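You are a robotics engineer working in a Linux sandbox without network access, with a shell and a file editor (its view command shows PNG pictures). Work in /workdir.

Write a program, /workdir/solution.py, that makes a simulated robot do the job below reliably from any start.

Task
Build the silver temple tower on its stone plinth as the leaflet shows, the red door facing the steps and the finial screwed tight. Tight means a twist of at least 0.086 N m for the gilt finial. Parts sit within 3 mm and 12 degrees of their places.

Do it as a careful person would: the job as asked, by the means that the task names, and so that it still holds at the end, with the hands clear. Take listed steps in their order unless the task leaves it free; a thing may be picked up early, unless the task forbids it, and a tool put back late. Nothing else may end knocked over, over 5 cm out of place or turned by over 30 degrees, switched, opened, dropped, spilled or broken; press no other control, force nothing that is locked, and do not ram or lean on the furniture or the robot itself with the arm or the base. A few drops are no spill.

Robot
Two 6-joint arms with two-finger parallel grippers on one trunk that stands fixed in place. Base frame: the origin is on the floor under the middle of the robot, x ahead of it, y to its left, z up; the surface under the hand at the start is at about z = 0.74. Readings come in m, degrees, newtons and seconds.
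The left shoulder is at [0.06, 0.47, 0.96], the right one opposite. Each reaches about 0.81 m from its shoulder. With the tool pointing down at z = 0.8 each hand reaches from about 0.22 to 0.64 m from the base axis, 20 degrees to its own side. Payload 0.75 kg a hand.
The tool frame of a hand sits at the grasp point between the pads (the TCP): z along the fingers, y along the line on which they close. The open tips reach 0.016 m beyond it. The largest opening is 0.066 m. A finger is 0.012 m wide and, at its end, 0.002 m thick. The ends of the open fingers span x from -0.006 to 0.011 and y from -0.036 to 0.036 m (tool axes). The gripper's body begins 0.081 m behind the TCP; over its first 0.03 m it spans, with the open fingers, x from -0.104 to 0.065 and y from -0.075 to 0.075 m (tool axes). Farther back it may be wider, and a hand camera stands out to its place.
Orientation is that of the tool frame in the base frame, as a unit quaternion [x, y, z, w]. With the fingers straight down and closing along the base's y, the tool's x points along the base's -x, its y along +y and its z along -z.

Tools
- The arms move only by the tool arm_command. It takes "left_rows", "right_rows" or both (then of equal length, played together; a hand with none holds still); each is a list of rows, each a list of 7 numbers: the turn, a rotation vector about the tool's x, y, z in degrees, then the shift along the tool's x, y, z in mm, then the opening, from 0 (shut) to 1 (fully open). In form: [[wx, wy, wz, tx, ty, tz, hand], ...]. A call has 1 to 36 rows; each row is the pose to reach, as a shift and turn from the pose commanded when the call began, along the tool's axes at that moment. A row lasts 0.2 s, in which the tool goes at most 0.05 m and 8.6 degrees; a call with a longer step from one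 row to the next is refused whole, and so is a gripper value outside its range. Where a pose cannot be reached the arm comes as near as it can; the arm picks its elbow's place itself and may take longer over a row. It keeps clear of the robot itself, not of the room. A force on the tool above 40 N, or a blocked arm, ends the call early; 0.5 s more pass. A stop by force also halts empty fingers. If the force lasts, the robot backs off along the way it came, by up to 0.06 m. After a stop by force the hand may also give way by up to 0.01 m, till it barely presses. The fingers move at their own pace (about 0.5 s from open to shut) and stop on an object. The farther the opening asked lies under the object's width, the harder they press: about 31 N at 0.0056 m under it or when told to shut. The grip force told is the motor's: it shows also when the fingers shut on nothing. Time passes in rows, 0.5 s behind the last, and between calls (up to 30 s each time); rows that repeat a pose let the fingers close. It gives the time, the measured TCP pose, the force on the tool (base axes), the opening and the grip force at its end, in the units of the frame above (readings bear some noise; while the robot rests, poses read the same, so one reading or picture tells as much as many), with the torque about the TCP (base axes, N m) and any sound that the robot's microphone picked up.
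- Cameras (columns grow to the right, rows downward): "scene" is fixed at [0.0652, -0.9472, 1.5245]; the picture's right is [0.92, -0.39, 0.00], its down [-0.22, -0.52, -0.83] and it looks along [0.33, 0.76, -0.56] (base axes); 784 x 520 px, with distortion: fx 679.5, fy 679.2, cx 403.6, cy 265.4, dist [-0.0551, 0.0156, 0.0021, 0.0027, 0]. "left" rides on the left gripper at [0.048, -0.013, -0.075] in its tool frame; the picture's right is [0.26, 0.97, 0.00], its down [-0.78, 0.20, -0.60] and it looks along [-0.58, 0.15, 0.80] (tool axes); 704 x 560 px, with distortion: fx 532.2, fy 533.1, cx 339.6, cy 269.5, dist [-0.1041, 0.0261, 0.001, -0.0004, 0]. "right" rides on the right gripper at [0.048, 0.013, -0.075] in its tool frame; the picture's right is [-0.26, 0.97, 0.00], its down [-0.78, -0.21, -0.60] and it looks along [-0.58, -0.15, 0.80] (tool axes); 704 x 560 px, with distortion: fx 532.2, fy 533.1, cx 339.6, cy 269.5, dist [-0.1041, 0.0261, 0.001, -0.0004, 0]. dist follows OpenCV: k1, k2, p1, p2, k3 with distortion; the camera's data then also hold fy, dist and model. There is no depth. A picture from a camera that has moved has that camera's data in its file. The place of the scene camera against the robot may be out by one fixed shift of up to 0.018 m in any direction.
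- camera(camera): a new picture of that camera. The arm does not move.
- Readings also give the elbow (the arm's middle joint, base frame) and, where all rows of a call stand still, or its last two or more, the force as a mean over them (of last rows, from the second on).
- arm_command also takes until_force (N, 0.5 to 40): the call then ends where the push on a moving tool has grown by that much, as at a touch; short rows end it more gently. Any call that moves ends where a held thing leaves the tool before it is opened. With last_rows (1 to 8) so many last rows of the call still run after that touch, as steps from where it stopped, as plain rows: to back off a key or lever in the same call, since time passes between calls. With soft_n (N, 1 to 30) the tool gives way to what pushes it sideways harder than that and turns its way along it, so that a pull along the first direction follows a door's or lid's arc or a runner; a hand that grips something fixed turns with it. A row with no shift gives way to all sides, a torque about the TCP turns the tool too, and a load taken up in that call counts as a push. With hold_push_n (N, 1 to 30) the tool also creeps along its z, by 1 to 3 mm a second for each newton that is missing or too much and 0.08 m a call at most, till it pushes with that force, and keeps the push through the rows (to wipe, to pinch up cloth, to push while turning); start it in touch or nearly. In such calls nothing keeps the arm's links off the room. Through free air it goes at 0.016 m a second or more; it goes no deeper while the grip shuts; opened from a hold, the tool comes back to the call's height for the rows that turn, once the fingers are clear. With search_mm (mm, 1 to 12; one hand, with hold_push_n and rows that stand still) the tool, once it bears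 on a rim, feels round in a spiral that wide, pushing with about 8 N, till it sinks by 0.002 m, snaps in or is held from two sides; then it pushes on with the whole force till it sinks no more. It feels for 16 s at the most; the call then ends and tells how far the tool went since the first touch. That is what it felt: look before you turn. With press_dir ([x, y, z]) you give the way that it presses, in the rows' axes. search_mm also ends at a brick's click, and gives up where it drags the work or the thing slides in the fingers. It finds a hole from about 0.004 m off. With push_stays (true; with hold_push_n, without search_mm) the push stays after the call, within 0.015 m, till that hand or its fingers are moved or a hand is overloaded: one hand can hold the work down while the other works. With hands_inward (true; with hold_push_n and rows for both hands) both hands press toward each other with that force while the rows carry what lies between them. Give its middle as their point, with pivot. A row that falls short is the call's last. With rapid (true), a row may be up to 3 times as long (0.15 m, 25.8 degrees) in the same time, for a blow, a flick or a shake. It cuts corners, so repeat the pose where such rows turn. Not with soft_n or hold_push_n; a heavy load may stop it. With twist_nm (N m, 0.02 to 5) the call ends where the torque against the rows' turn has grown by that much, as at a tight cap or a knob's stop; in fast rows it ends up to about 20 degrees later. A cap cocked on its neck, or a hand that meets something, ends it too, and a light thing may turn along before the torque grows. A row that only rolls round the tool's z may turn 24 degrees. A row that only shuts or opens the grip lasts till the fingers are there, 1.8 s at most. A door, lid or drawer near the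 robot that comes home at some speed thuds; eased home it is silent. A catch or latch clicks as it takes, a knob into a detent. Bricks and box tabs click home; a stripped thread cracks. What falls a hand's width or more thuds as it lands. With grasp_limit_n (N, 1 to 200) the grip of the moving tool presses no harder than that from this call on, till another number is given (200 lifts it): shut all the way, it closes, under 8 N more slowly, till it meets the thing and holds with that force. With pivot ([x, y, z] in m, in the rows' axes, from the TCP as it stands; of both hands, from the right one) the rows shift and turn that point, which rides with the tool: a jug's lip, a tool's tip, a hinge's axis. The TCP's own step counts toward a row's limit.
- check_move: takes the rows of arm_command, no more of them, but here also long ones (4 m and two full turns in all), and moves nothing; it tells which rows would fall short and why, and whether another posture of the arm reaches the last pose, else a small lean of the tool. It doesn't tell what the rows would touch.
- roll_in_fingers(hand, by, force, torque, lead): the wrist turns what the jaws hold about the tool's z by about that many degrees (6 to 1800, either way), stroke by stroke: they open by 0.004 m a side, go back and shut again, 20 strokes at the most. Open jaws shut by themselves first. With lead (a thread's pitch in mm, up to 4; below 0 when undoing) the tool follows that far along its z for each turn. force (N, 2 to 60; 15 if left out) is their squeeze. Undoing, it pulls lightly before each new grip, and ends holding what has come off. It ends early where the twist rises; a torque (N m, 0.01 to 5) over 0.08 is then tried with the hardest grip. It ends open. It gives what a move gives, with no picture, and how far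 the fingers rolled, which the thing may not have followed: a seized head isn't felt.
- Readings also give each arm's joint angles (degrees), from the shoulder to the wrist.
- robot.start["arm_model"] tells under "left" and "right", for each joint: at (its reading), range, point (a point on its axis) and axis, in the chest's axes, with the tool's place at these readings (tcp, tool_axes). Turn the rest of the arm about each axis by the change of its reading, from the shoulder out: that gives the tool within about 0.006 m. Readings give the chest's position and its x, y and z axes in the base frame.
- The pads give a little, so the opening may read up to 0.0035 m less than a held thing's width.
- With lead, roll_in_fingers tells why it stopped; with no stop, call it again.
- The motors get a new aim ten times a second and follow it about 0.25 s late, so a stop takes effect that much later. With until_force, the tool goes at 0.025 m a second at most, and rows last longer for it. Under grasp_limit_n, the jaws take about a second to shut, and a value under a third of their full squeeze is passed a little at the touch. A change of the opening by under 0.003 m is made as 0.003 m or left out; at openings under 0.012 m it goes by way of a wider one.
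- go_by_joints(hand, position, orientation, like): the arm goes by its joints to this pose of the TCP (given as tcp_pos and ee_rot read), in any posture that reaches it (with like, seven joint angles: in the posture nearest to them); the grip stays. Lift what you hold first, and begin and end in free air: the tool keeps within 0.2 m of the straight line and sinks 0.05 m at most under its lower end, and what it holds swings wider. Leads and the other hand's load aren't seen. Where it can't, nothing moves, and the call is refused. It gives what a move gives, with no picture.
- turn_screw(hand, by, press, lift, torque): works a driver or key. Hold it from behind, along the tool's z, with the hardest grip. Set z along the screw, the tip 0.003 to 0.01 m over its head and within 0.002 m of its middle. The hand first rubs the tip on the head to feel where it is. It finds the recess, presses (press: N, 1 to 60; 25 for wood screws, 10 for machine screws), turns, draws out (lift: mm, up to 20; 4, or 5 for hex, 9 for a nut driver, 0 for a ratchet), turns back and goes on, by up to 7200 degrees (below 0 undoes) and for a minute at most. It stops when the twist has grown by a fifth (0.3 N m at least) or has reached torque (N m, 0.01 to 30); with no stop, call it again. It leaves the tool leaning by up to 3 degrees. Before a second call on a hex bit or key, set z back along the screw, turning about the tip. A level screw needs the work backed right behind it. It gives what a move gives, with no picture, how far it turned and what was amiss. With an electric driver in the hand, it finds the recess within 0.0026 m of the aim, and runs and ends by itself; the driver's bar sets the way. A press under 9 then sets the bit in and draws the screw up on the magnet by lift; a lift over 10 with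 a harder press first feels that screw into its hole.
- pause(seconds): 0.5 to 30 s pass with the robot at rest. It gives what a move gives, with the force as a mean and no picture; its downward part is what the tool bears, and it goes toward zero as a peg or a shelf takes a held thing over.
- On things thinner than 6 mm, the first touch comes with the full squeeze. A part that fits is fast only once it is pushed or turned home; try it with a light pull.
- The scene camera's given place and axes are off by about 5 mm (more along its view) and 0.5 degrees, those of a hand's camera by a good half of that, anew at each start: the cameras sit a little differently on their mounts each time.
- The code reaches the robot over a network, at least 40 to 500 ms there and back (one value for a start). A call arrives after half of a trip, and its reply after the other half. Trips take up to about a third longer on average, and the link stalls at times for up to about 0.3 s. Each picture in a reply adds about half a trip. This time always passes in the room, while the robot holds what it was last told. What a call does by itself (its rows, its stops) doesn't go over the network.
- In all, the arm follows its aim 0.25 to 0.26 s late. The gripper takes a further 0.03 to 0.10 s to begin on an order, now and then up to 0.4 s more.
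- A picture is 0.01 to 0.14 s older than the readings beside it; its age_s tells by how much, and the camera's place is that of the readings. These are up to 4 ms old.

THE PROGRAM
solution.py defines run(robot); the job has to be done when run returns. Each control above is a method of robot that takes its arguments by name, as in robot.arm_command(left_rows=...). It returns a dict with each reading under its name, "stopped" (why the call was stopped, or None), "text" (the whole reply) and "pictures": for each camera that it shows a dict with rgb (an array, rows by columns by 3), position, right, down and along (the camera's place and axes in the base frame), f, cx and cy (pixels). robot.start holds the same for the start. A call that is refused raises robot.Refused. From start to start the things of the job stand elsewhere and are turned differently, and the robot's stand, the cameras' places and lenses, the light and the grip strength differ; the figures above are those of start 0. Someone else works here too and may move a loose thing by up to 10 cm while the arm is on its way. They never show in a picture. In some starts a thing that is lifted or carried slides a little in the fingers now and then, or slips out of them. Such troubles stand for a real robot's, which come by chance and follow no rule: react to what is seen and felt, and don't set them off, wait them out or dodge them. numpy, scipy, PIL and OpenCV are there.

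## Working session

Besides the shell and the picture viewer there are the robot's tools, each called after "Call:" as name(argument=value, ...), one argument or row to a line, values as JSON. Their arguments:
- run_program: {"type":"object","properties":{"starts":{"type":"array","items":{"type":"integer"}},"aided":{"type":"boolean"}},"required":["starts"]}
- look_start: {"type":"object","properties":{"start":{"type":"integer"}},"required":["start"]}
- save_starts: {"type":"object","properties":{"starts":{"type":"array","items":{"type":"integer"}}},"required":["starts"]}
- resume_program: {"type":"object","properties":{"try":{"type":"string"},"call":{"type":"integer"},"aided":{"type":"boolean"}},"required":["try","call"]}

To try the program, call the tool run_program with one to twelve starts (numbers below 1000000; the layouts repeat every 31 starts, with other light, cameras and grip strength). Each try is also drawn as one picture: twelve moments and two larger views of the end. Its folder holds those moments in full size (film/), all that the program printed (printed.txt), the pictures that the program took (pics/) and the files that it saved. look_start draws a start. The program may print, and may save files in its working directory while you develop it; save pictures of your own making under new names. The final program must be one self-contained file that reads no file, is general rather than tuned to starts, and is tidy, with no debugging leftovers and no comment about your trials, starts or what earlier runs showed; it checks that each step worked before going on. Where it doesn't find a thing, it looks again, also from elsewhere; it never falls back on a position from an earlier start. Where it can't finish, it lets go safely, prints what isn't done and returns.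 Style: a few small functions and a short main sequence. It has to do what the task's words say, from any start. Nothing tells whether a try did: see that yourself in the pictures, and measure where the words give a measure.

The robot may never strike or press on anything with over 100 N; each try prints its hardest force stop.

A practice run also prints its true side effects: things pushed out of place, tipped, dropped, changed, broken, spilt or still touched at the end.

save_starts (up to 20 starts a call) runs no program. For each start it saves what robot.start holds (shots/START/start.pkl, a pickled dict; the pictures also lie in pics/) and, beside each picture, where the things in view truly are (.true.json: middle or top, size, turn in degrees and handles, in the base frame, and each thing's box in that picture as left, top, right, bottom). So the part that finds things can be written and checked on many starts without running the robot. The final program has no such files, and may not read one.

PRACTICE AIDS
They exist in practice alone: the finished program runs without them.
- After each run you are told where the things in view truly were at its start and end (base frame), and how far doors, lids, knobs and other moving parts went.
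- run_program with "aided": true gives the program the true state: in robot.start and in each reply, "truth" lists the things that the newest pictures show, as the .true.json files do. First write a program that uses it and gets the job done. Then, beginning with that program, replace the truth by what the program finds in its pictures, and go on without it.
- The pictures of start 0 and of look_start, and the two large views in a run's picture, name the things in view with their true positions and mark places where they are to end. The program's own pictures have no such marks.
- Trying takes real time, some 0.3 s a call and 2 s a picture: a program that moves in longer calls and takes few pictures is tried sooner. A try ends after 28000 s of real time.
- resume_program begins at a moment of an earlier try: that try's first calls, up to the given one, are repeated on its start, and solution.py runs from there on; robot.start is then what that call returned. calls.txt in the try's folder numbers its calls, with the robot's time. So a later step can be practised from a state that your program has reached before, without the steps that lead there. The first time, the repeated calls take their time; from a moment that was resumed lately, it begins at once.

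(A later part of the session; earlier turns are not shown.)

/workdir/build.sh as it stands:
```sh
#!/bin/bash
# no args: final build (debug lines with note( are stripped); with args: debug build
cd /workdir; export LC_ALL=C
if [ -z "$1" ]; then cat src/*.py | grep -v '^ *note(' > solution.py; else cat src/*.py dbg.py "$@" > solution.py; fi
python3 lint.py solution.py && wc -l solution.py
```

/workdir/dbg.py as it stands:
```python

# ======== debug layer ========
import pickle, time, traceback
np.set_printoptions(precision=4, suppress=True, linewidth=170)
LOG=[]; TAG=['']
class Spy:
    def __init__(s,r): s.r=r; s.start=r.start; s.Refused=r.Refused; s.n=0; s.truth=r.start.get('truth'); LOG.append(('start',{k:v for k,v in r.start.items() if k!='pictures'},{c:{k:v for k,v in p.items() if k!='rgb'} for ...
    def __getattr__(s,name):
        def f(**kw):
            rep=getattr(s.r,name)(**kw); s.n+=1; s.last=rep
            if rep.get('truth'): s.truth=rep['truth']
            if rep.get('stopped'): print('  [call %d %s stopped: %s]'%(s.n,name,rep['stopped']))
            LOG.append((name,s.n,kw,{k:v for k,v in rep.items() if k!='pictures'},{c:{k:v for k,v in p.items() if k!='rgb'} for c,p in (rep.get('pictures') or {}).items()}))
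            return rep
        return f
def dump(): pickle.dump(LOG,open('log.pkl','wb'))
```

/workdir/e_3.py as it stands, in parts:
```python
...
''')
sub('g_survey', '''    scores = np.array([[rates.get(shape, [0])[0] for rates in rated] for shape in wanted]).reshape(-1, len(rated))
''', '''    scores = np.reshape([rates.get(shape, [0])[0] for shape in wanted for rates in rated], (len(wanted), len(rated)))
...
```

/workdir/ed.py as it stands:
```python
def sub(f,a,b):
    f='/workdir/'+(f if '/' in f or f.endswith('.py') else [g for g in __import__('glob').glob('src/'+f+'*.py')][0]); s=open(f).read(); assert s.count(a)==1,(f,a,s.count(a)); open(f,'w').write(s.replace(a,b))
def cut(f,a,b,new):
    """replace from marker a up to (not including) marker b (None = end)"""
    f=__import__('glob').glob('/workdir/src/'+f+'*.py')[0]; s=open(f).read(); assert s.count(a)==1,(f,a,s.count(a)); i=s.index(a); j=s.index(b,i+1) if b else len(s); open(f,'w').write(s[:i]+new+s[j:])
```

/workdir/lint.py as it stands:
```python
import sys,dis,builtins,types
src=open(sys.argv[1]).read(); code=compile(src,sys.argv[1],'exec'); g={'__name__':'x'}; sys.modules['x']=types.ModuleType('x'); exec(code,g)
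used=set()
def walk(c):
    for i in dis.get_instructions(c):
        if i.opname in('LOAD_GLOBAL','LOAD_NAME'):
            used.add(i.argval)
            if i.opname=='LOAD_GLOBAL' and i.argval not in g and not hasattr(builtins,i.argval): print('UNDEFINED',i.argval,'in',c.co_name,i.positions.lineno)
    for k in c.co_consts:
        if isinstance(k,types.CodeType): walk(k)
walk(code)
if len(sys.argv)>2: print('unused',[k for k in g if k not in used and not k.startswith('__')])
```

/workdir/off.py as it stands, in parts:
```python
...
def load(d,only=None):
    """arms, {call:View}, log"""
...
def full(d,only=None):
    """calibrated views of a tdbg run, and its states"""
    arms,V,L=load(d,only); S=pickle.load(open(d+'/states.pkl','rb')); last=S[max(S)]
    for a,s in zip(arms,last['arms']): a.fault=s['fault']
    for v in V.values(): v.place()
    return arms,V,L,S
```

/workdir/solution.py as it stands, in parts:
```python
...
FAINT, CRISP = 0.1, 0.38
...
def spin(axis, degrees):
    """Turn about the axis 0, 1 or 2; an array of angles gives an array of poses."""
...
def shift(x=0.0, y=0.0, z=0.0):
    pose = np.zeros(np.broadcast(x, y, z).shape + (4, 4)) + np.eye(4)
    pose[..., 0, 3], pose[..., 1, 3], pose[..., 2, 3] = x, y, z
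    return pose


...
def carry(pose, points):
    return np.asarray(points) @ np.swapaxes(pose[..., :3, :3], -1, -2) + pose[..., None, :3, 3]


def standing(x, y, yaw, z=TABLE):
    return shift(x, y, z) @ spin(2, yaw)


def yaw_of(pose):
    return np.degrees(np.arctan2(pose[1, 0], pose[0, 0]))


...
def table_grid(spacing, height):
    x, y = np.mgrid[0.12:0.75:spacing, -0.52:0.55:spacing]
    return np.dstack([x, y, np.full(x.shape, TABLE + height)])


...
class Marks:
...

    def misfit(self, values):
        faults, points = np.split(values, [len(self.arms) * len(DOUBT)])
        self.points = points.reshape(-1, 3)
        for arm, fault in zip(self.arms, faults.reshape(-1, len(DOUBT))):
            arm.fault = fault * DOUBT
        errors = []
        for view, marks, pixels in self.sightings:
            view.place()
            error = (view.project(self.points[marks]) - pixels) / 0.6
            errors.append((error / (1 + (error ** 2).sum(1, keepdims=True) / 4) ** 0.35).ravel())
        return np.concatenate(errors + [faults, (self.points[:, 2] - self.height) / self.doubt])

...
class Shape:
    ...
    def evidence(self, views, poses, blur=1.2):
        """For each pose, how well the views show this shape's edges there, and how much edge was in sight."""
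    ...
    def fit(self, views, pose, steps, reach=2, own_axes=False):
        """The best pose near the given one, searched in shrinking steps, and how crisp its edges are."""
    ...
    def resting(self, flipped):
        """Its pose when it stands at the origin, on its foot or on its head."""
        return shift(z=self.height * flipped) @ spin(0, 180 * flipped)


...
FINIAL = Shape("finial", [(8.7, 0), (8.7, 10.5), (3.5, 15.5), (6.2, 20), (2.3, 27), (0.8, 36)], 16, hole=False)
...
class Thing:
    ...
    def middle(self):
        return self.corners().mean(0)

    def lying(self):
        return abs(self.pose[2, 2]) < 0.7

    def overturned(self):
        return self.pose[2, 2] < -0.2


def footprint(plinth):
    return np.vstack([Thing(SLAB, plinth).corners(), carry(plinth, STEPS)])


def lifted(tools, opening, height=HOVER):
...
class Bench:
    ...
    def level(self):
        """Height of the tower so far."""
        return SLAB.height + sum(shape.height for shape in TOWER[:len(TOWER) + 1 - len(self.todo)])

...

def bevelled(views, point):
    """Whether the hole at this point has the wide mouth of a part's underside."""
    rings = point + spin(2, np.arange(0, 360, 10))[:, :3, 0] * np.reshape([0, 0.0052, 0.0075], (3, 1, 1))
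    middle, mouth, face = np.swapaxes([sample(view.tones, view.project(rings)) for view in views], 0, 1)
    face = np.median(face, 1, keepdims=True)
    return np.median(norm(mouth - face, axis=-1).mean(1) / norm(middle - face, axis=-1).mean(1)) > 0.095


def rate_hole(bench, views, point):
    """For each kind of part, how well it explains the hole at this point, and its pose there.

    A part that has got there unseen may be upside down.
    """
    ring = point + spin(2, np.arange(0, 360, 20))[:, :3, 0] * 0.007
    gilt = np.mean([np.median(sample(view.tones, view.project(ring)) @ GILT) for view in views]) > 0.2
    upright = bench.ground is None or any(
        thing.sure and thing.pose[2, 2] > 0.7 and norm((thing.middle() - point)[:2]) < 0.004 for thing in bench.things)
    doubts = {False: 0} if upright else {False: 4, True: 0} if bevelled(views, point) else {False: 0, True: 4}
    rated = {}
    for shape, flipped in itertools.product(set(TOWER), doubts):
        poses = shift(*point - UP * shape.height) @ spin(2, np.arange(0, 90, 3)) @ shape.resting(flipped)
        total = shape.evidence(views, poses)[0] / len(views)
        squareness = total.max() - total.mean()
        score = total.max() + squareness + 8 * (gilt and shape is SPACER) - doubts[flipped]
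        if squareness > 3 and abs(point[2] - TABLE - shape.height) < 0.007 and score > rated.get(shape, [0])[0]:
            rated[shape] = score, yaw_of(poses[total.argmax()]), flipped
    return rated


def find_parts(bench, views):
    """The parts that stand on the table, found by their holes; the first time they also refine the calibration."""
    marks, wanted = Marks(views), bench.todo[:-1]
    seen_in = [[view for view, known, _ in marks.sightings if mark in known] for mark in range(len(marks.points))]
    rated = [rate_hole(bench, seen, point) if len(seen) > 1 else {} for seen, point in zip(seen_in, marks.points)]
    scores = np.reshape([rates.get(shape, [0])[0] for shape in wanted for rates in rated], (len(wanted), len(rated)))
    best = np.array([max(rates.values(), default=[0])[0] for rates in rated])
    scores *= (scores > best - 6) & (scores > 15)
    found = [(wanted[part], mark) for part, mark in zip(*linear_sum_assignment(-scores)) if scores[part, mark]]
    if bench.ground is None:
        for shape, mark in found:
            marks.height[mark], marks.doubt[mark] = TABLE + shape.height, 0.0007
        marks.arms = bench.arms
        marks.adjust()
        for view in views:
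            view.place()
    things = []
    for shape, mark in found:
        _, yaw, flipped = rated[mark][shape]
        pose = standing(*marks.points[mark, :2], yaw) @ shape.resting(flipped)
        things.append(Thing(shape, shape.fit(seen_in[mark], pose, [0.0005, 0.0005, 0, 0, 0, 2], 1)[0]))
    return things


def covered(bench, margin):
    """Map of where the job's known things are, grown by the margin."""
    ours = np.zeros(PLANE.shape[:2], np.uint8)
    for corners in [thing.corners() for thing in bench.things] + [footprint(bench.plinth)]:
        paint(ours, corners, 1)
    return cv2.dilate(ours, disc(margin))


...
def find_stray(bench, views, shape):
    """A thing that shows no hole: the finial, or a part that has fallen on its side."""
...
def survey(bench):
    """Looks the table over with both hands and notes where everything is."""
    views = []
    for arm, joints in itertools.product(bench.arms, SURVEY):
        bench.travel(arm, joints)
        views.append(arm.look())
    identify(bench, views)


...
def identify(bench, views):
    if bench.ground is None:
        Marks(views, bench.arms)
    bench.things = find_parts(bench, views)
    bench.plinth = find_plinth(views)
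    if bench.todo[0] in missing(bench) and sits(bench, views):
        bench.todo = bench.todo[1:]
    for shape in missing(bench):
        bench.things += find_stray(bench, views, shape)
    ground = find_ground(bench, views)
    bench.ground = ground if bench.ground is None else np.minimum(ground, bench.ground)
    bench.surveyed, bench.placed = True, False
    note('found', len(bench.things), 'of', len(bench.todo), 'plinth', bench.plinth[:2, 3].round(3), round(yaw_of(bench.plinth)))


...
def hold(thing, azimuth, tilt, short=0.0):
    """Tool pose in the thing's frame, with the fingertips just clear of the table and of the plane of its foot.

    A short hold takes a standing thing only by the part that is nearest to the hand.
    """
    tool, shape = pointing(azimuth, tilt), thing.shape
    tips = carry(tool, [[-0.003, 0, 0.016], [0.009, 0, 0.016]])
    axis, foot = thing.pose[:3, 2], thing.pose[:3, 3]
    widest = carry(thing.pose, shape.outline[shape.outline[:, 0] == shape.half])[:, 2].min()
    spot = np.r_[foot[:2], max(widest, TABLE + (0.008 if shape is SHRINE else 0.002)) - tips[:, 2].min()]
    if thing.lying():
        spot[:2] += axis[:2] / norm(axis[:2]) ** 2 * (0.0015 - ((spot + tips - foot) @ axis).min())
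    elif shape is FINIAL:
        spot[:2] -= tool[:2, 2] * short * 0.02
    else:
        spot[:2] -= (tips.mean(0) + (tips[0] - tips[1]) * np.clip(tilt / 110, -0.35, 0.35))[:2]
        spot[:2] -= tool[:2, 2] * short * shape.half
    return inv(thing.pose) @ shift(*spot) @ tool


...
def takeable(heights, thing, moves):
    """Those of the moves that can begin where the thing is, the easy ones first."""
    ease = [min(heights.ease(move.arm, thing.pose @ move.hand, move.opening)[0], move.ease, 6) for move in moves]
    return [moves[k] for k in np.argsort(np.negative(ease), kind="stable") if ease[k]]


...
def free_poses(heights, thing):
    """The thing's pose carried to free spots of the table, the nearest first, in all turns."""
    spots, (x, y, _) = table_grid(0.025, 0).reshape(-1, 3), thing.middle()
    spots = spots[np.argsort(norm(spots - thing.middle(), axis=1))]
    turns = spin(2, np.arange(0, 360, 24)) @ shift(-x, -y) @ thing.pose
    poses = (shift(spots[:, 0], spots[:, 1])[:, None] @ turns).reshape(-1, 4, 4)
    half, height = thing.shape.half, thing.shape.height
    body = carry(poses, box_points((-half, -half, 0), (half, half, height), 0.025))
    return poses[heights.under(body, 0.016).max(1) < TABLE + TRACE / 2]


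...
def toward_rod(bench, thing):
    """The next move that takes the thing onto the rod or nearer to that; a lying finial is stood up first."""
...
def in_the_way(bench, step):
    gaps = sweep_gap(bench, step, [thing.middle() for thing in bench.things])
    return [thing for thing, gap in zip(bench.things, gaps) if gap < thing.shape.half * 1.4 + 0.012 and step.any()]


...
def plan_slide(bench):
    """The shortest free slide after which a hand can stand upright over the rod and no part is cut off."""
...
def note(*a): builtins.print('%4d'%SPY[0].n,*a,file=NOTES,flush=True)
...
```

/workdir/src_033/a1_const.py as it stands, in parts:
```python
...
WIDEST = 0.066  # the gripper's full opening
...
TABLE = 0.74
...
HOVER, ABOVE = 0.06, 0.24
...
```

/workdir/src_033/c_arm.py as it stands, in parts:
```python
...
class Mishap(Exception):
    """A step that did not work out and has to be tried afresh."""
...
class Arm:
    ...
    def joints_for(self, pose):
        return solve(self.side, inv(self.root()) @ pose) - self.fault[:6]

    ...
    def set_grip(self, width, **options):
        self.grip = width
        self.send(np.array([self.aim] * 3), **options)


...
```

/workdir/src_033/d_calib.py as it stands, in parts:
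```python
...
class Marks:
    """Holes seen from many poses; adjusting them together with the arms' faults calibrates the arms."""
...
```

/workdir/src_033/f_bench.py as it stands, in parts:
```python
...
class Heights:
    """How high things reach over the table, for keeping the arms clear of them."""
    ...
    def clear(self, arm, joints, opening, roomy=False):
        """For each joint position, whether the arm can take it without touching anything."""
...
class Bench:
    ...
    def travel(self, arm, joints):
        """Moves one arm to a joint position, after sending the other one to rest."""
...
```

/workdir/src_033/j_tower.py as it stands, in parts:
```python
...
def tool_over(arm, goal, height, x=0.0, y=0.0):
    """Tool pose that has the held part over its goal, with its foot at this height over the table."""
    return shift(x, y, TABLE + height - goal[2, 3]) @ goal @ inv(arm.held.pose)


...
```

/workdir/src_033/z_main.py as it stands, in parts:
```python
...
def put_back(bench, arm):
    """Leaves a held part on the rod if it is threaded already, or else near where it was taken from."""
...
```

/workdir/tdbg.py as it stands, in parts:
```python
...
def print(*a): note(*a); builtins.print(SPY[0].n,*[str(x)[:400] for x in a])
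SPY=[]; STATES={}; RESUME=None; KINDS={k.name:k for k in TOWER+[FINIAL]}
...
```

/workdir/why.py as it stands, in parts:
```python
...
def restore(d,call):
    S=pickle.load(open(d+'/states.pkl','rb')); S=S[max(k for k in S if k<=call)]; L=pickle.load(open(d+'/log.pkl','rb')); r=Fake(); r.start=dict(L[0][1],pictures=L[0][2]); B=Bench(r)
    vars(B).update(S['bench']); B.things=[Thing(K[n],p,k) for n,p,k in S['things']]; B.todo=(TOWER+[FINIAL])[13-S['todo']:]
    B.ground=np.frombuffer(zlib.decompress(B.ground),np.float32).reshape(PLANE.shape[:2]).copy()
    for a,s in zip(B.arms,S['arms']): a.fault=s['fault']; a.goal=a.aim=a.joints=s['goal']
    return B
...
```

View /workdir/runs/033_start354/film.png

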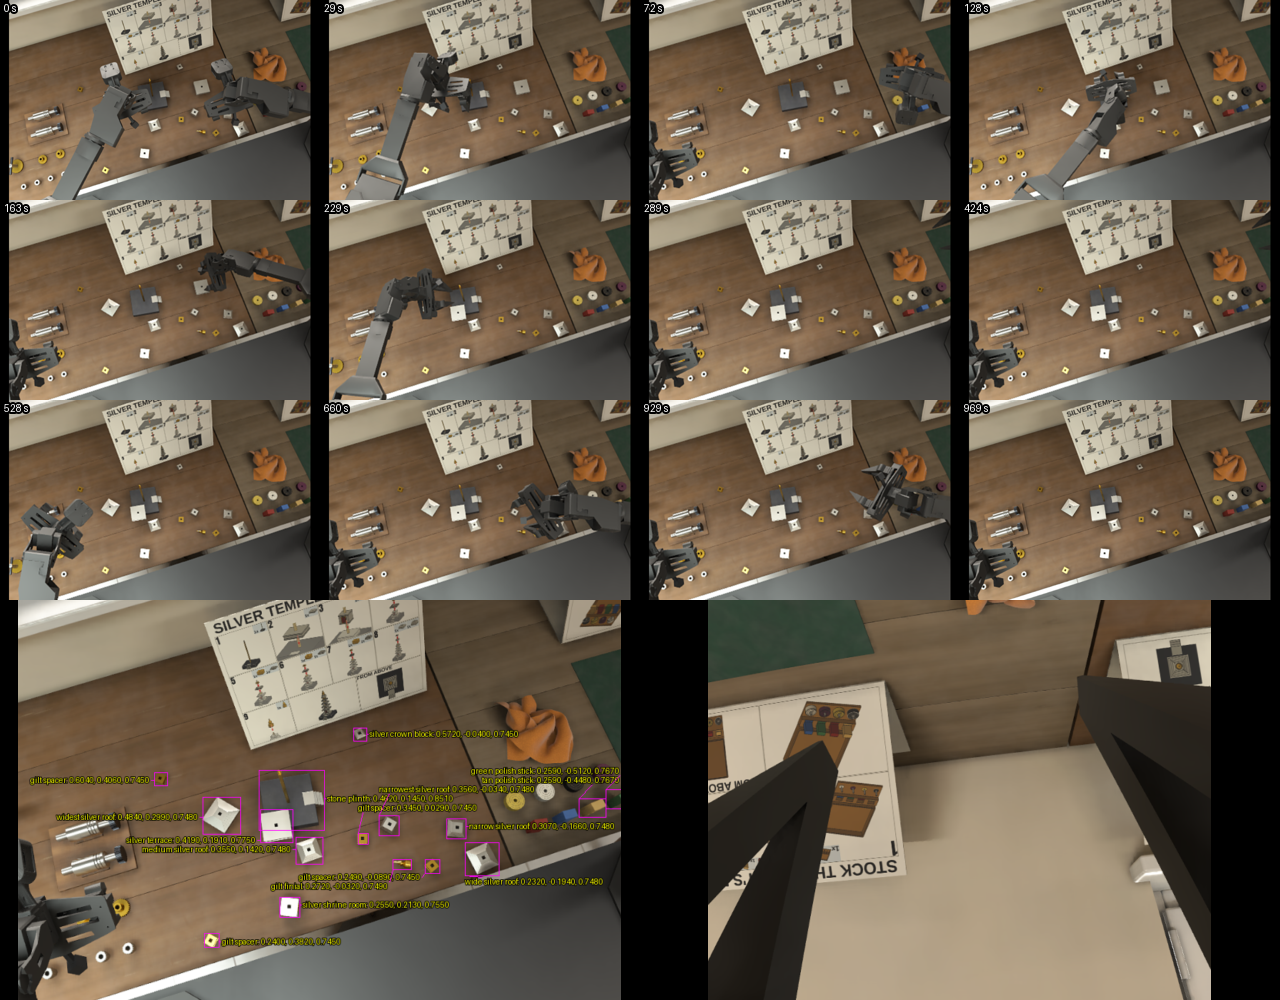

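```bash
cd /workdir && cat why.py | head -30; cat res.sh; cat > g3.py <<'EOF'
from why import *
d=glob.glob('runs/'+sys.argv[1])[0]; c=int(sys.argv[2])
L=pickle.load(open(d+'/log.pkl','rb')); calls=[l[1] for l in L[1:] if l[0]=='camera' and l[1]<=c][-18:]
arms,V,L,S=full(d,only=calls); B=restore(d,calls[0]); vs=[V[k] for k in calls]
t=time.time(); m=Marks(vs); print(time.time()-t, B.plinth[:3,3])
T=[t for v in vs for t in (v.truth or [])]; T={(t['name'],tuple(np.round(t['centre'],2))):t for t in T}.values()
for k,p in enumerate(m.points):
    n=sum(k in known for v,known,_ in m.sightings); t=min(T,key=lambda t:norm((t['centre']-p)[:2]))
    print(k,n,(p-[0,0,TABLE]).round(3),t['name'],round(norm((t['centre']-p)[:2]),3))
EOF
python3 g3.py 033_start354 155
```

```text
"""why.py run call name : which constraint stops each hold"""
from off import *
import zlib,tr
K={k.name:k for k in TOWER+[FINIAL]}
def restore(d,call):
    S=pickle.load(open(d+'/states.pkl','rb')); S=S[max(k for k in S if k<=call)]; L=pickle.load(open(d+'/log.pkl','rb')); r=Fake(); r.start=dict(L[0][1],pictures=L[0][2]); B=Bench(r)
    vars(B).update(S['bench']); B.things=[Thing(K[n],p,k) for n,p,k in S['things']]; B.todo=(TOWER+[FINIAL])[13-S['todo']:]
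    B.ground=np.frombuffer(zlib.decompress(B.ground),np.float32).reshape(PLANE.shape[:2]).copy()
    for a,s in zip(B.arms,S['arms']): a.fault=s['fault']; a.goal=a.aim=a.joints=s['goal']
    return B
def why(B,th,skews=(0,)):
    H=Heights(B,th); print(th.shape.name,th.middle().round(3),round(yaw_of(th.pose)))
    az=yaw_of(th.pose@spin(1,-90))+np.array([0,180]) if th.lying() else yaw_of(th.pose)+np.arange(0,360,90)
    for a in B.arms:
      for z in az:
       for sk in skews:
        row=[]
        for t in range(-50,51,10):
            g,op=th.pose@hold(th,z+sk,t),min(2*th.shape.half*abs(spin(2,sk)[0,:2]).sum()+.01,WIDEST); s=''
            for h in (0,.03,.06):
                q=a.joints_for(lifted(g,op,h)); bad=np.flatnonzero((q<LOWEST)|(q>HIGHEST))
                if len(bad): s='q%d=%d'%(bad[0]+1,q[bad[0]]); break
                w,tl=(a.root()@p for p in links(a.side,q+a.fault[:6]))
                for n,P,m in(('B',carry(tl,GRIPPER),(.01,.005)),('S',carry(w,SLEEVE),(.01,.005)),('F',carry(tl,fingers(op).reshape(-1,3)),(.002,0))):
                    if not H.avoids(P,*m): s+=n+('g' if (P[:,2]<=H.under(P,m[0])+m[1]).any() else 's')
                if s: break
            row.append('%-7s'%(s or 'OK'))
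        if any(r[0]!='q' for r in row): print(a.side[0],'%4d'%wrap(z+sk),''.join(row))
if __name__=='__main__':
    B=restore(glob.glob('runs/'+sys.argv[1])[0],int(sys.argv[2]))
#!/bin/bash
# res.sh RUN CALL [file defining resumed(B,extra)] : debug build that goes on from a checkpoint
cd /workdir; python3 -c "
import pickle,base64;S=pickle.load(open('runs/$1/states.pkl','rb'));k=max(c for c in S if c<=$2);print('call',k);open('v/resume.py','w').write('RESUME=%r\ndef resumed(B,extra): work(B)\n'%base64.b64encode(pickle.dumps(S[k])))"
./build.sh tdbg.py v/resume.py $3
4.839444398880005 [0.4697 0.1505 0.74  ]
0 5 [0.262 0.212 0.03 ] silver shrine room 0.007
1 11 [ 0.36  -0.036  0.017] narrowest silver roof 0.005
2 9 [0.362 0.14  0.017] medium silver roof 0.007
3 10 [0.425 0.189 0.042] silver terrace 0.007
4 9 [0.351 0.027 0.011] gilt spacer 0.006
5 9 [ 0.253 -0.09   0.011] gilt spacer 0.004
6 4 [0.612 0.401 0.011] gilt spacer 0.009
7 8 [0.492 0.296 0.017] widest silver roof 0.009
8 1 [ 0.2   -0.09   0.015] gilt spacer 0.049
9 10 [ 0.576 -0.044  0.01 ] silver crown block 0.006
10 7 [ 0.31  -0.167  0.017] narrow silver roof 0.004
11 5 [ 0.325 -0.447  0.016] black bristle mop 0.002
12 6 [ 0.326 -0.377  0.015] white finishing mop 0.002
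13 9 [ 0.327 -0.307  0.015] yellow calico mop 0.003
14 6 [ 0.235 -0.195  0.017] wide silver roof 0.003
15 3 [0.249 0.381 0.011] gilt spacer 0.009
16 1 [ 0.505 -0.402  0.015] duster 0.04
17 1 [ 0.49  -0.416  0.015] duster 0.025
```

```bash
cd /workdir && cat > e_4.py <<'EOF'
from ed import *
sub('f_bench', '''        return self.pose[2, 2] < -0.2
''', '''        return self.pose[2, 2] < -0.2

    def levelled(self):
        """The thing as it would rest on the bare table."""
        flat = standing(*self.pose[:2, 3], yaw_of(self.pose)) @ self.shape.resting(self.overturned())
        return self if self.lying() else Thing(self.shape, flat)
''')
sub('h_plan', '''    if thing.lying():
        azimuths = yaw_of(thing.pose @ spin(1, -90))''', '''    thing = thing.levelled()
    if thing.lying():
        azimuths = yaw_of(thing.pose @ spin(1, -90))''')
sub('h_plan', '''    """Those of the moves that can begin where the thing is, the easy ones first."""
''', '''    """Those of the moves that can begin where the thing is with the pads about level, the easy ones first."""
    moves = [move for move in moves if abs((thing.pose @ move.hand)[2, 1]) < 0.37]
''')
sub('h_plan', '''@ shift(-x, -y) @ thing.pose
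''', '''@ shift(-x, -y) @ thing.levelled().pose
''')
sub('h_plan', '''(x, y, _) = table_grid(0.025, 0).reshape(-1, 3), thing.middle()''', '''(x, y, _) = table_grid(0.025, 0).reshape(-1, 3), thing.levelled().middle()''')
sub('d_calib', '''    def misfit(self, values):''', '''    def witnesses(self):
        """For each hole, the views that show it."""
        return [[view for view, marks, _ in self.sightings if mark in marks] for mark in range(len(self.points))]

    def misfit(self, values):''')
sub('g_survey', '''def bevelled(views, point):
    """Whether the hole at this point has the wide mouth of a part's underside."""
    rings = point + spin(2, np.arange(0, 360, 10))[:, :3, 0] * np.reshape([0, 0.0052, 0.0075], (3, 1, 1))
''', '''def bevelled(views, hole):
    """Whether the hole with this pose has the wide mouth of a part's underside."""
    rings = carry(hole, spin(2, np.arange(0, 360, 10))[:, :3, 0] * np.reshape([0, 0.0052, 0.0075], (3, 1, 1)))
''')
sub('g_survey', '''if bevelled(views, point) else''', '''if bevelled(views, shift(*point)) else''')
sub('g_survey', '''def find_parts(bench, views):''', '''def find_parts(bench, views, marks):''')
sub('g_survey', '''    marks, wanted = Marks(views), bench.todo[:-1]
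    seen_in = [[view for view, known, _ in marks.sightings if mark in known] for mark in range(len(marks.points))]
''', '''    seen_in, wanted = marks.witnesses(), bench.todo[:-1]
''')
sub('g_survey', '''def covered(bench, margin):''', '''def find_perched(bench, marks, shape):
    """A part that has come down on or against something else, found by a hole that nothing known explains."""
    azimuth, tilt, yaw = np.mgrid[0:360:15, 0:60:7, -45:45:6].reshape(3, -1)
    known, fits = np.array([bench.plinth[:3, 3]] + [thing.middle() for thing in bench.things]), []
    for (point, views), flipped in itertools.product(zip(marks.points, marks.witnesses()), (False, True)):
        if shape is not FINIAL and len(views) > 2 and norm((known - point)[:, :2], axis=1).min() > 0.012:
            holes = shift(*point) @ spin(2, azimuth) @ spin(1, tilt) @ spin(2, yaw)
            poses = holes @ shift(z=-shape.height) @ shape.resting(flipped)
            best = shape.evidence(views, poses, 2)[0].argmax()
            pose, quality = shape.fit(views, poses[best], [0.0005, 0.0005, 0.0005, 2, 2, 2], 1)
            note('perched', shape.name, point.round(3), len(views), flipped, 'tilt', np.degrees(np.arccos(pose[2, 2])).round(), round(quality, 2), bevelled(views, holes[best]))
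            fits.append((pose, quality - 0.1 * (flipped != bevelled(views, holes[best]))))
    pose, quality = max(fits, key=lambda fit: fit[1], default=(None, 0))
    return [Thing(shape, pose)] if quality > CRISP else []


def covered(bench, margin):''')
sub('g_survey', '''    bench.things = find_parts(bench, views)
''', '''    marks = Marks(views)
    bench.things = find_parts(bench, views, marks)
''')
sub('g_survey', '''        bench.things += find_stray(bench, views, shape)''', '''        bench.things += find_perched(bench, marks, shape) or find_stray(bench, views, shape)''')
sub('g_survey', '''        things.append(Thing(shape, shape.fit(seen_in[mark], pose, [0.0005, 0.0005, 0, 0, 0, 2], 1)[0]))
''', '''        pose, quality = shape.fit(seen_in[mark], pose, [0.0005, 0.0005, 0, 0, 0, 2], 1)
        note('part', shape.name, pose[:2, 3].round(3), flipped, len(seen_in[mark]), 'dz', round((marks.points[mark, 2] - TABLE - shape.height) * 1e3, 1), 'q', round(quality, 2))
        things.append(Thing(shape, pose))
''')
EOF
python3 e_4.py && ./build.sh && awk 'length>120' solution.py; cat > g4.py <<'EOF'
"""g4.py run call : redo the survey that ended at this call, and plan the next move"""
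from why import *
d=glob.glob('runs/'+sys.argv[1])[0]; c=int(sys.argv[2])
L=pickle.load(open(d+'/log.pkl','rb')); calls=[l[1] for l in L[1:] if l[0]=='camera' and l[1]<=c][-18:]
arms,V,L,S=full(d,only=calls); B=restore(d,calls[0]); vs=[V[k] for k in calls]
t=time.time(); identify(B,vs); print('identify',round(time.time()-t))
T={t['name']:t for v in vs for t in (v.truth or [])}
for th in B.things:
    if th.shape is B.todo[0] or abs(th.pose[2,2])<.99 and th.shape is not FINIAL:
        print(th.shape.name,th.middle().round(4),'yaw',round(yaw_of(th.pose)),'tilt',np.degrees(np.arccos(th.pose[2,2])).round(),[(t['centre'],t['yaw'],t['tilt']) for n,t in T.items() if n.replace('silver ','').replace('gilt ','')==th.shape.name])
        try:
            m=toward_rod(B,th); g=th.pose@m.hand; print('move',m.arm.side,'tool tilt',np.degrees(np.arcsin(g[2,0])).round(),'pads',np.degrees(np.arcsin(g[2,1])).round(),g[:3,3],'->',m.goal[:3,3],m.goal[2,2].round(2))
        except Mishap as e: print(e)
if B.level()<.05:
    s,m=plan_slide(B); print('slide',s,[t.shape.name for t in in_the_way(B,s)])
EOF
python3 g4.py 033_start354 155 | cut -c1-200
```

```text
1516 solution.py
    part shrine room [0.262 0.212] False 5 dz -0.4 q 1.56
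    part widest roof [0.492 0.296] False 8 dz -0.2 q 1.22
    part spacer [ 0.253 -0.09 ] False 9 dz 0.1 q 1.45
    part wide roof [ 0.235 -0.195] False 6 dz 0.1 q 1.2
    part spacer [0.35  0.027] False 9 dz -0.2 q 1.43
    part medium roof [0.361 0.14 ] False 9 dz -0.3 q 1.41
    part spacer [0.249 0.381] False 3 dz 0.3 q 1.54
    part narrow roof [ 0.311 -0.167] False 7 dz -0.2 q 1.04
    part spacer [0.612 0.401] False 4 dz 0.1 q 1.16
    part narrowest roof [ 0.36  -0.036] False 11 dz -0.1 q 0.99
    part crown block [ 0.577 -0.044] False 10 dz 0.0 q 1.26
    plinth [(array([-0.0029, -0.0009]), array([0.472, 0.152]), np.float64(0.4)), (array([-0.007 ,  0.0128]), array([0.176, 0.344]), np.float64(-0.57)), (array([ 0.0161, -0.0113]), array([0.648, 0.156]
    sits terrace [ 0.  -1.6 -1.7  0.   0.   2.3] -0.63
    perched terrace [0.425 0.189 0.782] 10 False tilt 1.0 1.75 False
    perched terrace [0.425 0.189 0.782] 10 True tilt 179.0 1.75 False
    perched terrace [ 0.325 -0.447  0.756] 5 False tilt 62.0 0.12 True
    perched terrace [ 0.325 -0.447  0.756] 5 True tilt 118.0 0.12 True
    perched terrace [ 0.326 -0.377  0.755] 6 False tilt 50.0 -0.04 True
    perched terrace [ 0.326 -0.377  0.755] 6 True tilt 130.0 -0.04 True
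    perched terrace [ 0.327 -0.307  0.755] 9 False tilt 51.0 -0.05 True
    perched terrace [ 0.327 -0.307  0.755] 9 True tilt 129.0 -0.05 True
    stray finial [([0.268, -0.049, 0.749], 3.5), ([0.268, -0.049, 0.749], 3.5), ([0.268, -0.049, 0.749], 3.5), ([0.272, -0.044, 0.74], 2.58), ([0.418, -0.342, 0.749], 1.71), ([0.418, -0.342, 0.749], 1
    found 13 of 13 plinth [0.469 0.151] -8
identify 37
terrace [0.4254 0.1888 0.7748] yaw -98 tilt 1.0 [([0.419, 0.191, 0.775], 82.0, 0)]
move left tool tilt 32.0 pads -0.0 [0.4265 0.1969 0.7849] -> [0.4691 0.1511 0.768 ] 1.0
slide [0. 0.] []
```

```bash
cd /workdir && cat > xd.py <<'EOF'
DROPS={'terrace':2,'shrine room':1,'widest roof':2,'wide roof':1,'medium roof':1}
_sight=sight_rod
def sight_rod(bench, arm, goal):
    n=arm.held.shape.name; rng=np.random.default_rng(SPY[0].n)
    if DROPS.get(n):
        DROPS[n]-=1; low=rng.random()<.4; H=Heights(bench)
        for k in range(500):
            off=spin(2,rng.uniform(0,360))[:2,0]*rng.uniform(.03,.085); h=ABOVE
            if low and k<400: off=(bench.plinth@spin(2,90*rng.integers(4)))[:2,:2]@[rng.uniform(.055,.072),rng.uniform(-.05,.05)]; h=.075
            j=arm.joints_for(tool_over(arm,goal,h,*off))
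            if H.clear(arm,j[None],WIDEST,True)[0]: break
        bench.travel(arm,j); arm.set_grip(WIDEST); arm.held=None; bench.mishaps.clear()
        raise Mishap('DROP %s h %.2f'%(n,h))
    if not sum(DROPS.values()): put_back(bench,arm); raise RuntimeError('test over')
    return _sight(bench, arm, goal)
EOF
rm -rf src_034; cp -r src src_034; ./build.sh tdbg.py xd.py
```

```text
UNDEFINED resumed in run 1579
1597 solution.py
```

Call:
run_program(
  starts=[354,341,342,345,346,347,349,355,356,358,319,322],
  aided=true,
)

```text
start 354: the program ran to its end; ended at 934 s after 420 calls; force stops 0; side effects: none; picture: runs/034_start354/film.png
truly, at the start (base frame, m): stone plinth middle [0.473, 0.105, 0.851], turned -7.0 degrees; silver terrace middle [0.454, -0.1, 0.747], turned 85.0 degrees; silver shrine room middle [0.255, 0.213, 0.755], turned -23.0 degrees; widest silver roof middle [0.484, 0.299, 0.748], turned 132.0 degrees; gilt spacer middle [0.24, 0.382, 0.745], turned -45.0 degrees; wide silver roof middle [0.232, -0.194, 0.748], turned -84.0 degrees; gilt spacer middle [0.604, 0.406, 0.745], turned -33.0 degrees; medium silver roof middle [0.355, 0.142, 0.748], turned 92.0 degrees; gilt spacer middle [0.249, -0.089, 0.745], turned 111.0 degrees; narrow silver roof middle [0.307, -0.166, 0.748], turned -114.0 degrees; gilt spacer middle [0.345, 0.029, 0.745], turned 71.0 degrees; narrowest silver roof middle [0.356, -0.034, 0.748], turned 43.0 degrees; silver crown block middle [0.572, -0.04, 0.745], turned -82.0 degrees; gilt finial middle [0.272, -0.032, 0.749], turned 63.0 degrees; red polish stick middle [0.259, -0.32, 0.767], turned -100.0 degrees; yellow calico mop middle [0.325, -0.305, 0.748], turned -90.0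 degrees
truly, at the end (base frame, m): 
101 Trying again, as DROP terrace h 0.24.
151 Trying again, as the terrace cannot be taken where it is.
203 Trying again, as the terrace cannot be taken where it is.
255 Trying again, as the terrace cannot be taken where it is.
307 Trying again, as the terrace cannot be taken where it is.
359 Trying again, as the terrace cannot be taken where it is.
411 Trying again, as the terrace cannot be taken where it is.
419 Not done: the terrace is not on the tower, the shrine room is not on the tower, the widest roof is not on the tower, the spacer is not on the tower, the wide roof is not on the tower, the spacer is not on the tower, the medium roof is not on the tower, the spacer is not on the tower, the narrow roof is not on the tower, the spacer is not on the tower, the narrowest roof is not on the tower, the cr

start 341: the program ran to its end; ended at 4126 s after 1895 calls; force stops 0; side effects: tw roof on the floor; picture: runs/034_start341/film.png
truly, at the start (base frame, m): stone plinth middle [0.417, 0.02, 0.851], turned 99.0 degrees; silver terrace middle [0.539, 0.017, 0.747], turned -13.0 degrees; silver shrine room middle [0.292, -0.177, 0.755], turned -87.0 degrees; widest silver roof middle [0.3, 0.16, 0.748], turned -104.0 degrees; gilt spacer middle [0.257, -0.011, 0.745], turned -95.0 degrees; wide silver roof middle [0.533, -0.24, 0.748], turned -129.0 degrees; gilt spacer middle [0.534, 0.178, 0.745], turned 150.0 degrees; medium silver roof middle [0.307, 0.303, 0.748], turned -74.0 degrees; gilt spacer middle [0.29, -0.106, 0.745], turned 72.0 degrees; narrow silver roof middle [0.604, -0.133, 0.748], turned 16.0 degrees; gilt spacer middle [0.479, -0.168, 0.745], turned 140.0 degrees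; narrowest silver roof middle [0.355, -0.276, 0.748], turned 144.0 degrees; silver crown block middle [0.311, -0.044, 0.745], turned 19.0 degrees; gilt finial middle [0.467, -0.088, 0.749], turned 21.0 degrees; yellow calico mop middle [0.325, -0.405, 0.748], turned -90.0 degrees; red polish stick middle [0.259, -0.42, 0.767], turned -100.0 degrees
truly, at the end (base frame, m): stone plinth middle [0.375, 0.053, 0.851], turned 100.0 degrees; silver terrace middle [0.366, 0.051, 0.775], turned 10.0 degrees; widest silver roof middle [0.367, 0.052, 0.82], turned 100.0 degrees; wide silver roof middle [0.367, 0.052, 0.848], turned 10.0 degrees; gilt spacer middle [0.534, 0.178, 0.745], turned 150.0 degrees; gilt spacer middle [0.367, 0.052, 0.862], turned -80.0 degrees; narrow silver roof middle [0.604, -0.133, 0.748], turned 16.0 degrees; gilt spacer middle [0.479, -0.168, 0.745], turned 140.0 degrees; narrowest silver roof middle [0.355, -0.276, 0.748], turned 144.0 degrees; silver crown block middle [0.311, -0.044, 0.745], turned 19.0 degrees; gilt finial middle [0.467, -0.088, 0.749], turned 21.0 degrees; red polish stick middle [0.259, -0.42, 0.767], turned -100.0 degrees; blue polish stick middle [0.259, -0.484, 0.767], turned -93.0 degrees; knurled steel nut middle [0.272, 0.44, 0.753], turned -90.0 degrees; tan polish stick middle [0.259, -0.548, 0.767], turned -86.0 degrees; knurled steel nut middle [0.272, 0.495, 0.753], turned -90.0 degrees
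74 Trying again, as DROP terrace h 0.24.
139 Trying again, as DROP terrace h 0.24.
651   [call 651 arm_command stopped: stopped in row 6 (right hand): the held thing left the tool; the commanded pose is now the measured one]
651 Trying again, as stopped in row 6 (right hand): the held thing left the tool; the commanded pose is now the measured one.
713   [call 713 arm_command stopped: stopped in row 6 (right hand): the held thing left the tool; the commanded pose is now the measured one]
713 Trying again, as stopped in row 6 (right hand): the held thing left the tool; the commanded pose is now the measured one.
777 Trying again, as the shrine room is not where it should be.
846 Trying again, as DROP shrine room h 0.24.
1012 Trying again, as DROP widest roof h 0.24.
1141 Trying again, as DROP widest roof h 0.24.
1337 Trying again, as DROP wide roof h 0.24.
1557 Trying again, as DROP medium roof h 0.24.
1611 Trying again, as the medium roof is not where it should be.
1666 Trying again, as the medium roof is not where it should be.
1721 Trying again, as the medium roof is not where it should be.
1776 Trying again, as the medium roof is not where it should be.
1832 Trying again, as the medium roof is not where it should be.
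1886 Trying again, as the medium roof is not where it should be.
1894 Not done: the medium roof is not on the tower, the spacer is not on the tower, the narrow roof is not on the tower, the spacer is not on the tower, the narrowest roof is not on the tower, the crown block is not on the tower, the finial is not on the tower, the finial is not tight.

start 342: the program ran to its end; ended at 1459 s after 616 calls; force stops 0; side effects: none; picture: runs/034_start342/film.png
truly, at the start (base frame, m): stone plinth middle [0.425, 0.028, 0.851], turned 125.0 degrees; silver terrace middle [0.483, -0.129, 0.747], turned 88.0 degrees; silver shrine room middle [0.574, 0.275, 0.755], turned 109.0 degrees; widest silver roof middle [0.408, 0.282, 0.748], turned -134.0 degrees; gilt spacer middle [0.263, 0.38, 0.745], turned -157.0 degrees; wide silver roof middle [0.34, -0.183, 0.748], turned -103.0 degrees; gilt spacer middle [0.588, 0.101, 0.745], turned -156.0 degrees; medium silver roof middle [0.48, 0.181, 0.748], turned 11.0 degrees; gilt spacer middle [0.306, 0.14, 0.745], turned 43.0 degrees; narrow silver roof middle [0.262, -0.16, 0.748], turned 177.0 degrees; gilt spacer middle [0.263, -0.013, 0.745], turned -26.0 degrees; narrowest silver roof middle [0.549, 0.176, 0.748], turned 97.0 degrees; silver crown block middle [0.314, 0.191, 0.745], turned 137.0 degrees; gilt finial middle [0.502, 0.272, 0.749], turned 53.0 degrees; yellow calico mop middle [0.325, -0.305, 0.748], turned -90.0 degrees; red polish stick middle [0.259, -0.32, 0.767], turned -100.0 degrees
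truly, at the end (base frame, m): stone plinth middle [0.389, 0.064, 0.851], turned 121.0 degrees; silver terrace middle [0.382, 0.06, 0.775], turned -58.0 degrees; silver shrine room middle [0.204, 0.021, 0.757], turned 115.0 degrees; widest silver roof middle [0.408, 0.282, 0.748], turned -134.0 degrees; gilt spacer middle [0.263, 0.38, 0.745], turned -157.0 degrees; wide silver roof middle [0.34, -0.183, 0.748], turned -103.0 degrees; gilt spacer middle [0.588, 0.101, 0.745], turned -156.0 degrees; medium silver roof middle [0.476, 0.182, 0.748], turned 7.0 degrees; gilt spacer middle [0.306, 0.14, 0.745], turned 43.0 degrees; narrow silver roof middle [0.262, -0.16, 0.748], turned 177.0 degrees; gilt spacer middle [0.263, -0.013, 0.745], turned -26.0 degrees; narrowest silver roof middle [0.572, 0.186, 0.748], turned 103.0 degrees; silver crown block middle [0.314, 0.191, 0.745], turned 137.0 degrees; gilt finial middle [0.502, 0.272, 0.749], turned 53.0 degrees; tan polish stick middle [0.259, -0.448, 0.767], turned -86.0 degrees; blue polish stick middle [0.259, -0.384, 0.767], turned -93.0 degrees
75 Trying again, as DROP terrace h 0.24.
142 Trying again, as DROP terrace h 0.24.
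298 Trying again, as DROP shrine room h 0.24.
347 Trying again, as the shrine room cannot be taken where it is.
399 Trying again, as the shrine room cannot be taken where it is.
451 Trying again, as the shrine room cannot be taken where it is.
503 Trying again, as the shrine room cannot be taken where it is.
555 Trying again, as the shrine room cannot be taken where it is.
607 Trying again, as the shrine room cannot be taken where it is.
615 Not done: the shrine room is not on the tower, the widest roof is not on the tower, the spacer is not on the tower, the wide roof is not on the tower, the spacer is not on the tower, the medium roof is not on the tower, the spacer is not on the tower, the narrow roof is not on the tower, the spacer is not on the tower, the narrowest roof is not on the tower, the crown block is not on the tower, th

start 345: the program ran to its end; ended at 2613 s after 1159 calls; force stops 0; side effects: none; picture: runs/034_start345/film.png
truly, at the start (base frame, m): stone plinth middle [0.509, -0.042, 0.851], turned 93.0 degrees; silver terrace middle [0.575, -0.211, 0.747], turned -134.0 degrees; silver shrine room middle [0.382, 0.107, 0.755], turned 148.0 degrees; widest silver roof middle [0.472, 0.184, 0.748], turned 150.0 degrees; gilt spacer middle [0.452, 0.108, 0.745], turned 88.0 degrees; wide silver roof middle [0.371, -0.217, 0.748], turned 11.0 degrees; gilt spacer middle [0.419, 0.29, 0.745], turned -6.0 degrees; medium silver roof middle [0.345, 0.221, 0.748], turned -157.0 degrees; gilt spacer middle [0.315, -0.313, 0.745], turned 131.0 degrees; narrow silver roof middle [0.378, -0.306, 0.748], turned 21.0 degrees; gilt spacer middle [0.562, 0.245, 0.745], turned 34.0 degrees; narrowest silver roof middle [0.487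, -0.271, 0.748], turned 31.0 degrees; silver crown block middle [0.246, -0.229, 0.745], turned -162.0 degrees; gilt finial middle [0.274, 0.078, 0.749], turned 63.0 degrees; yellow calico mop middle [0.325, -0.405, 0.748], turned -90.0 degrees; red polish stick middle [0.259, -0.42, 0.767], turned -100.0 degrees
truly, at the end (base frame, m): stone plinth middle [0.371, -0.064, 0.851], turned 92.0 degrees; silver terrace middle [0.361, -0.065, 0.775], turned 3.0 degrees; silver shrine room middle [0.464, -0.149, 0.757], turned -44.0 degrees; widest silver roof middle [0.472, 0.184, 0.748], turned 150.0 degrees; gilt spacer middle [0.452, 0.108, 0.745], turned 88.0 degrees; wide silver roof middle [0.371, -0.217, 0.748], turned 11.0 degrees; gilt spacer middle [0.419, 0.29, 0.745], turned -6.0 degrees; medium silver roof middle [0.345, 0.221, 0.748], turned -157.0 degrees; gilt spacer middle [0.315, -0.313, 0.745], turned 131.0 degrees; narrow silver roof middle [0.378, -0.306, 0.748], turned 21.0 degrees; gilt spacer middle [0.562, 0.245, 0.745], turned 34.0 degrees; narrowest silver roof middle [0.487, -0.271, 0.748], turned 31.0 degrees; silver crown block middle [0.246, -0.229, 0.745], turned -162.0 degrees; gilt finial middle [0.274, 0.078, 0.749], turned 63.0 degrees; red polish stick middle [0.259, -0.42, 0.767], turned -100.0 degrees; blue polish stick middle [0.259, -0.484, 0.767], turned -93.0 degrees
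75 Trying again, as DROP terrace h 0.24.
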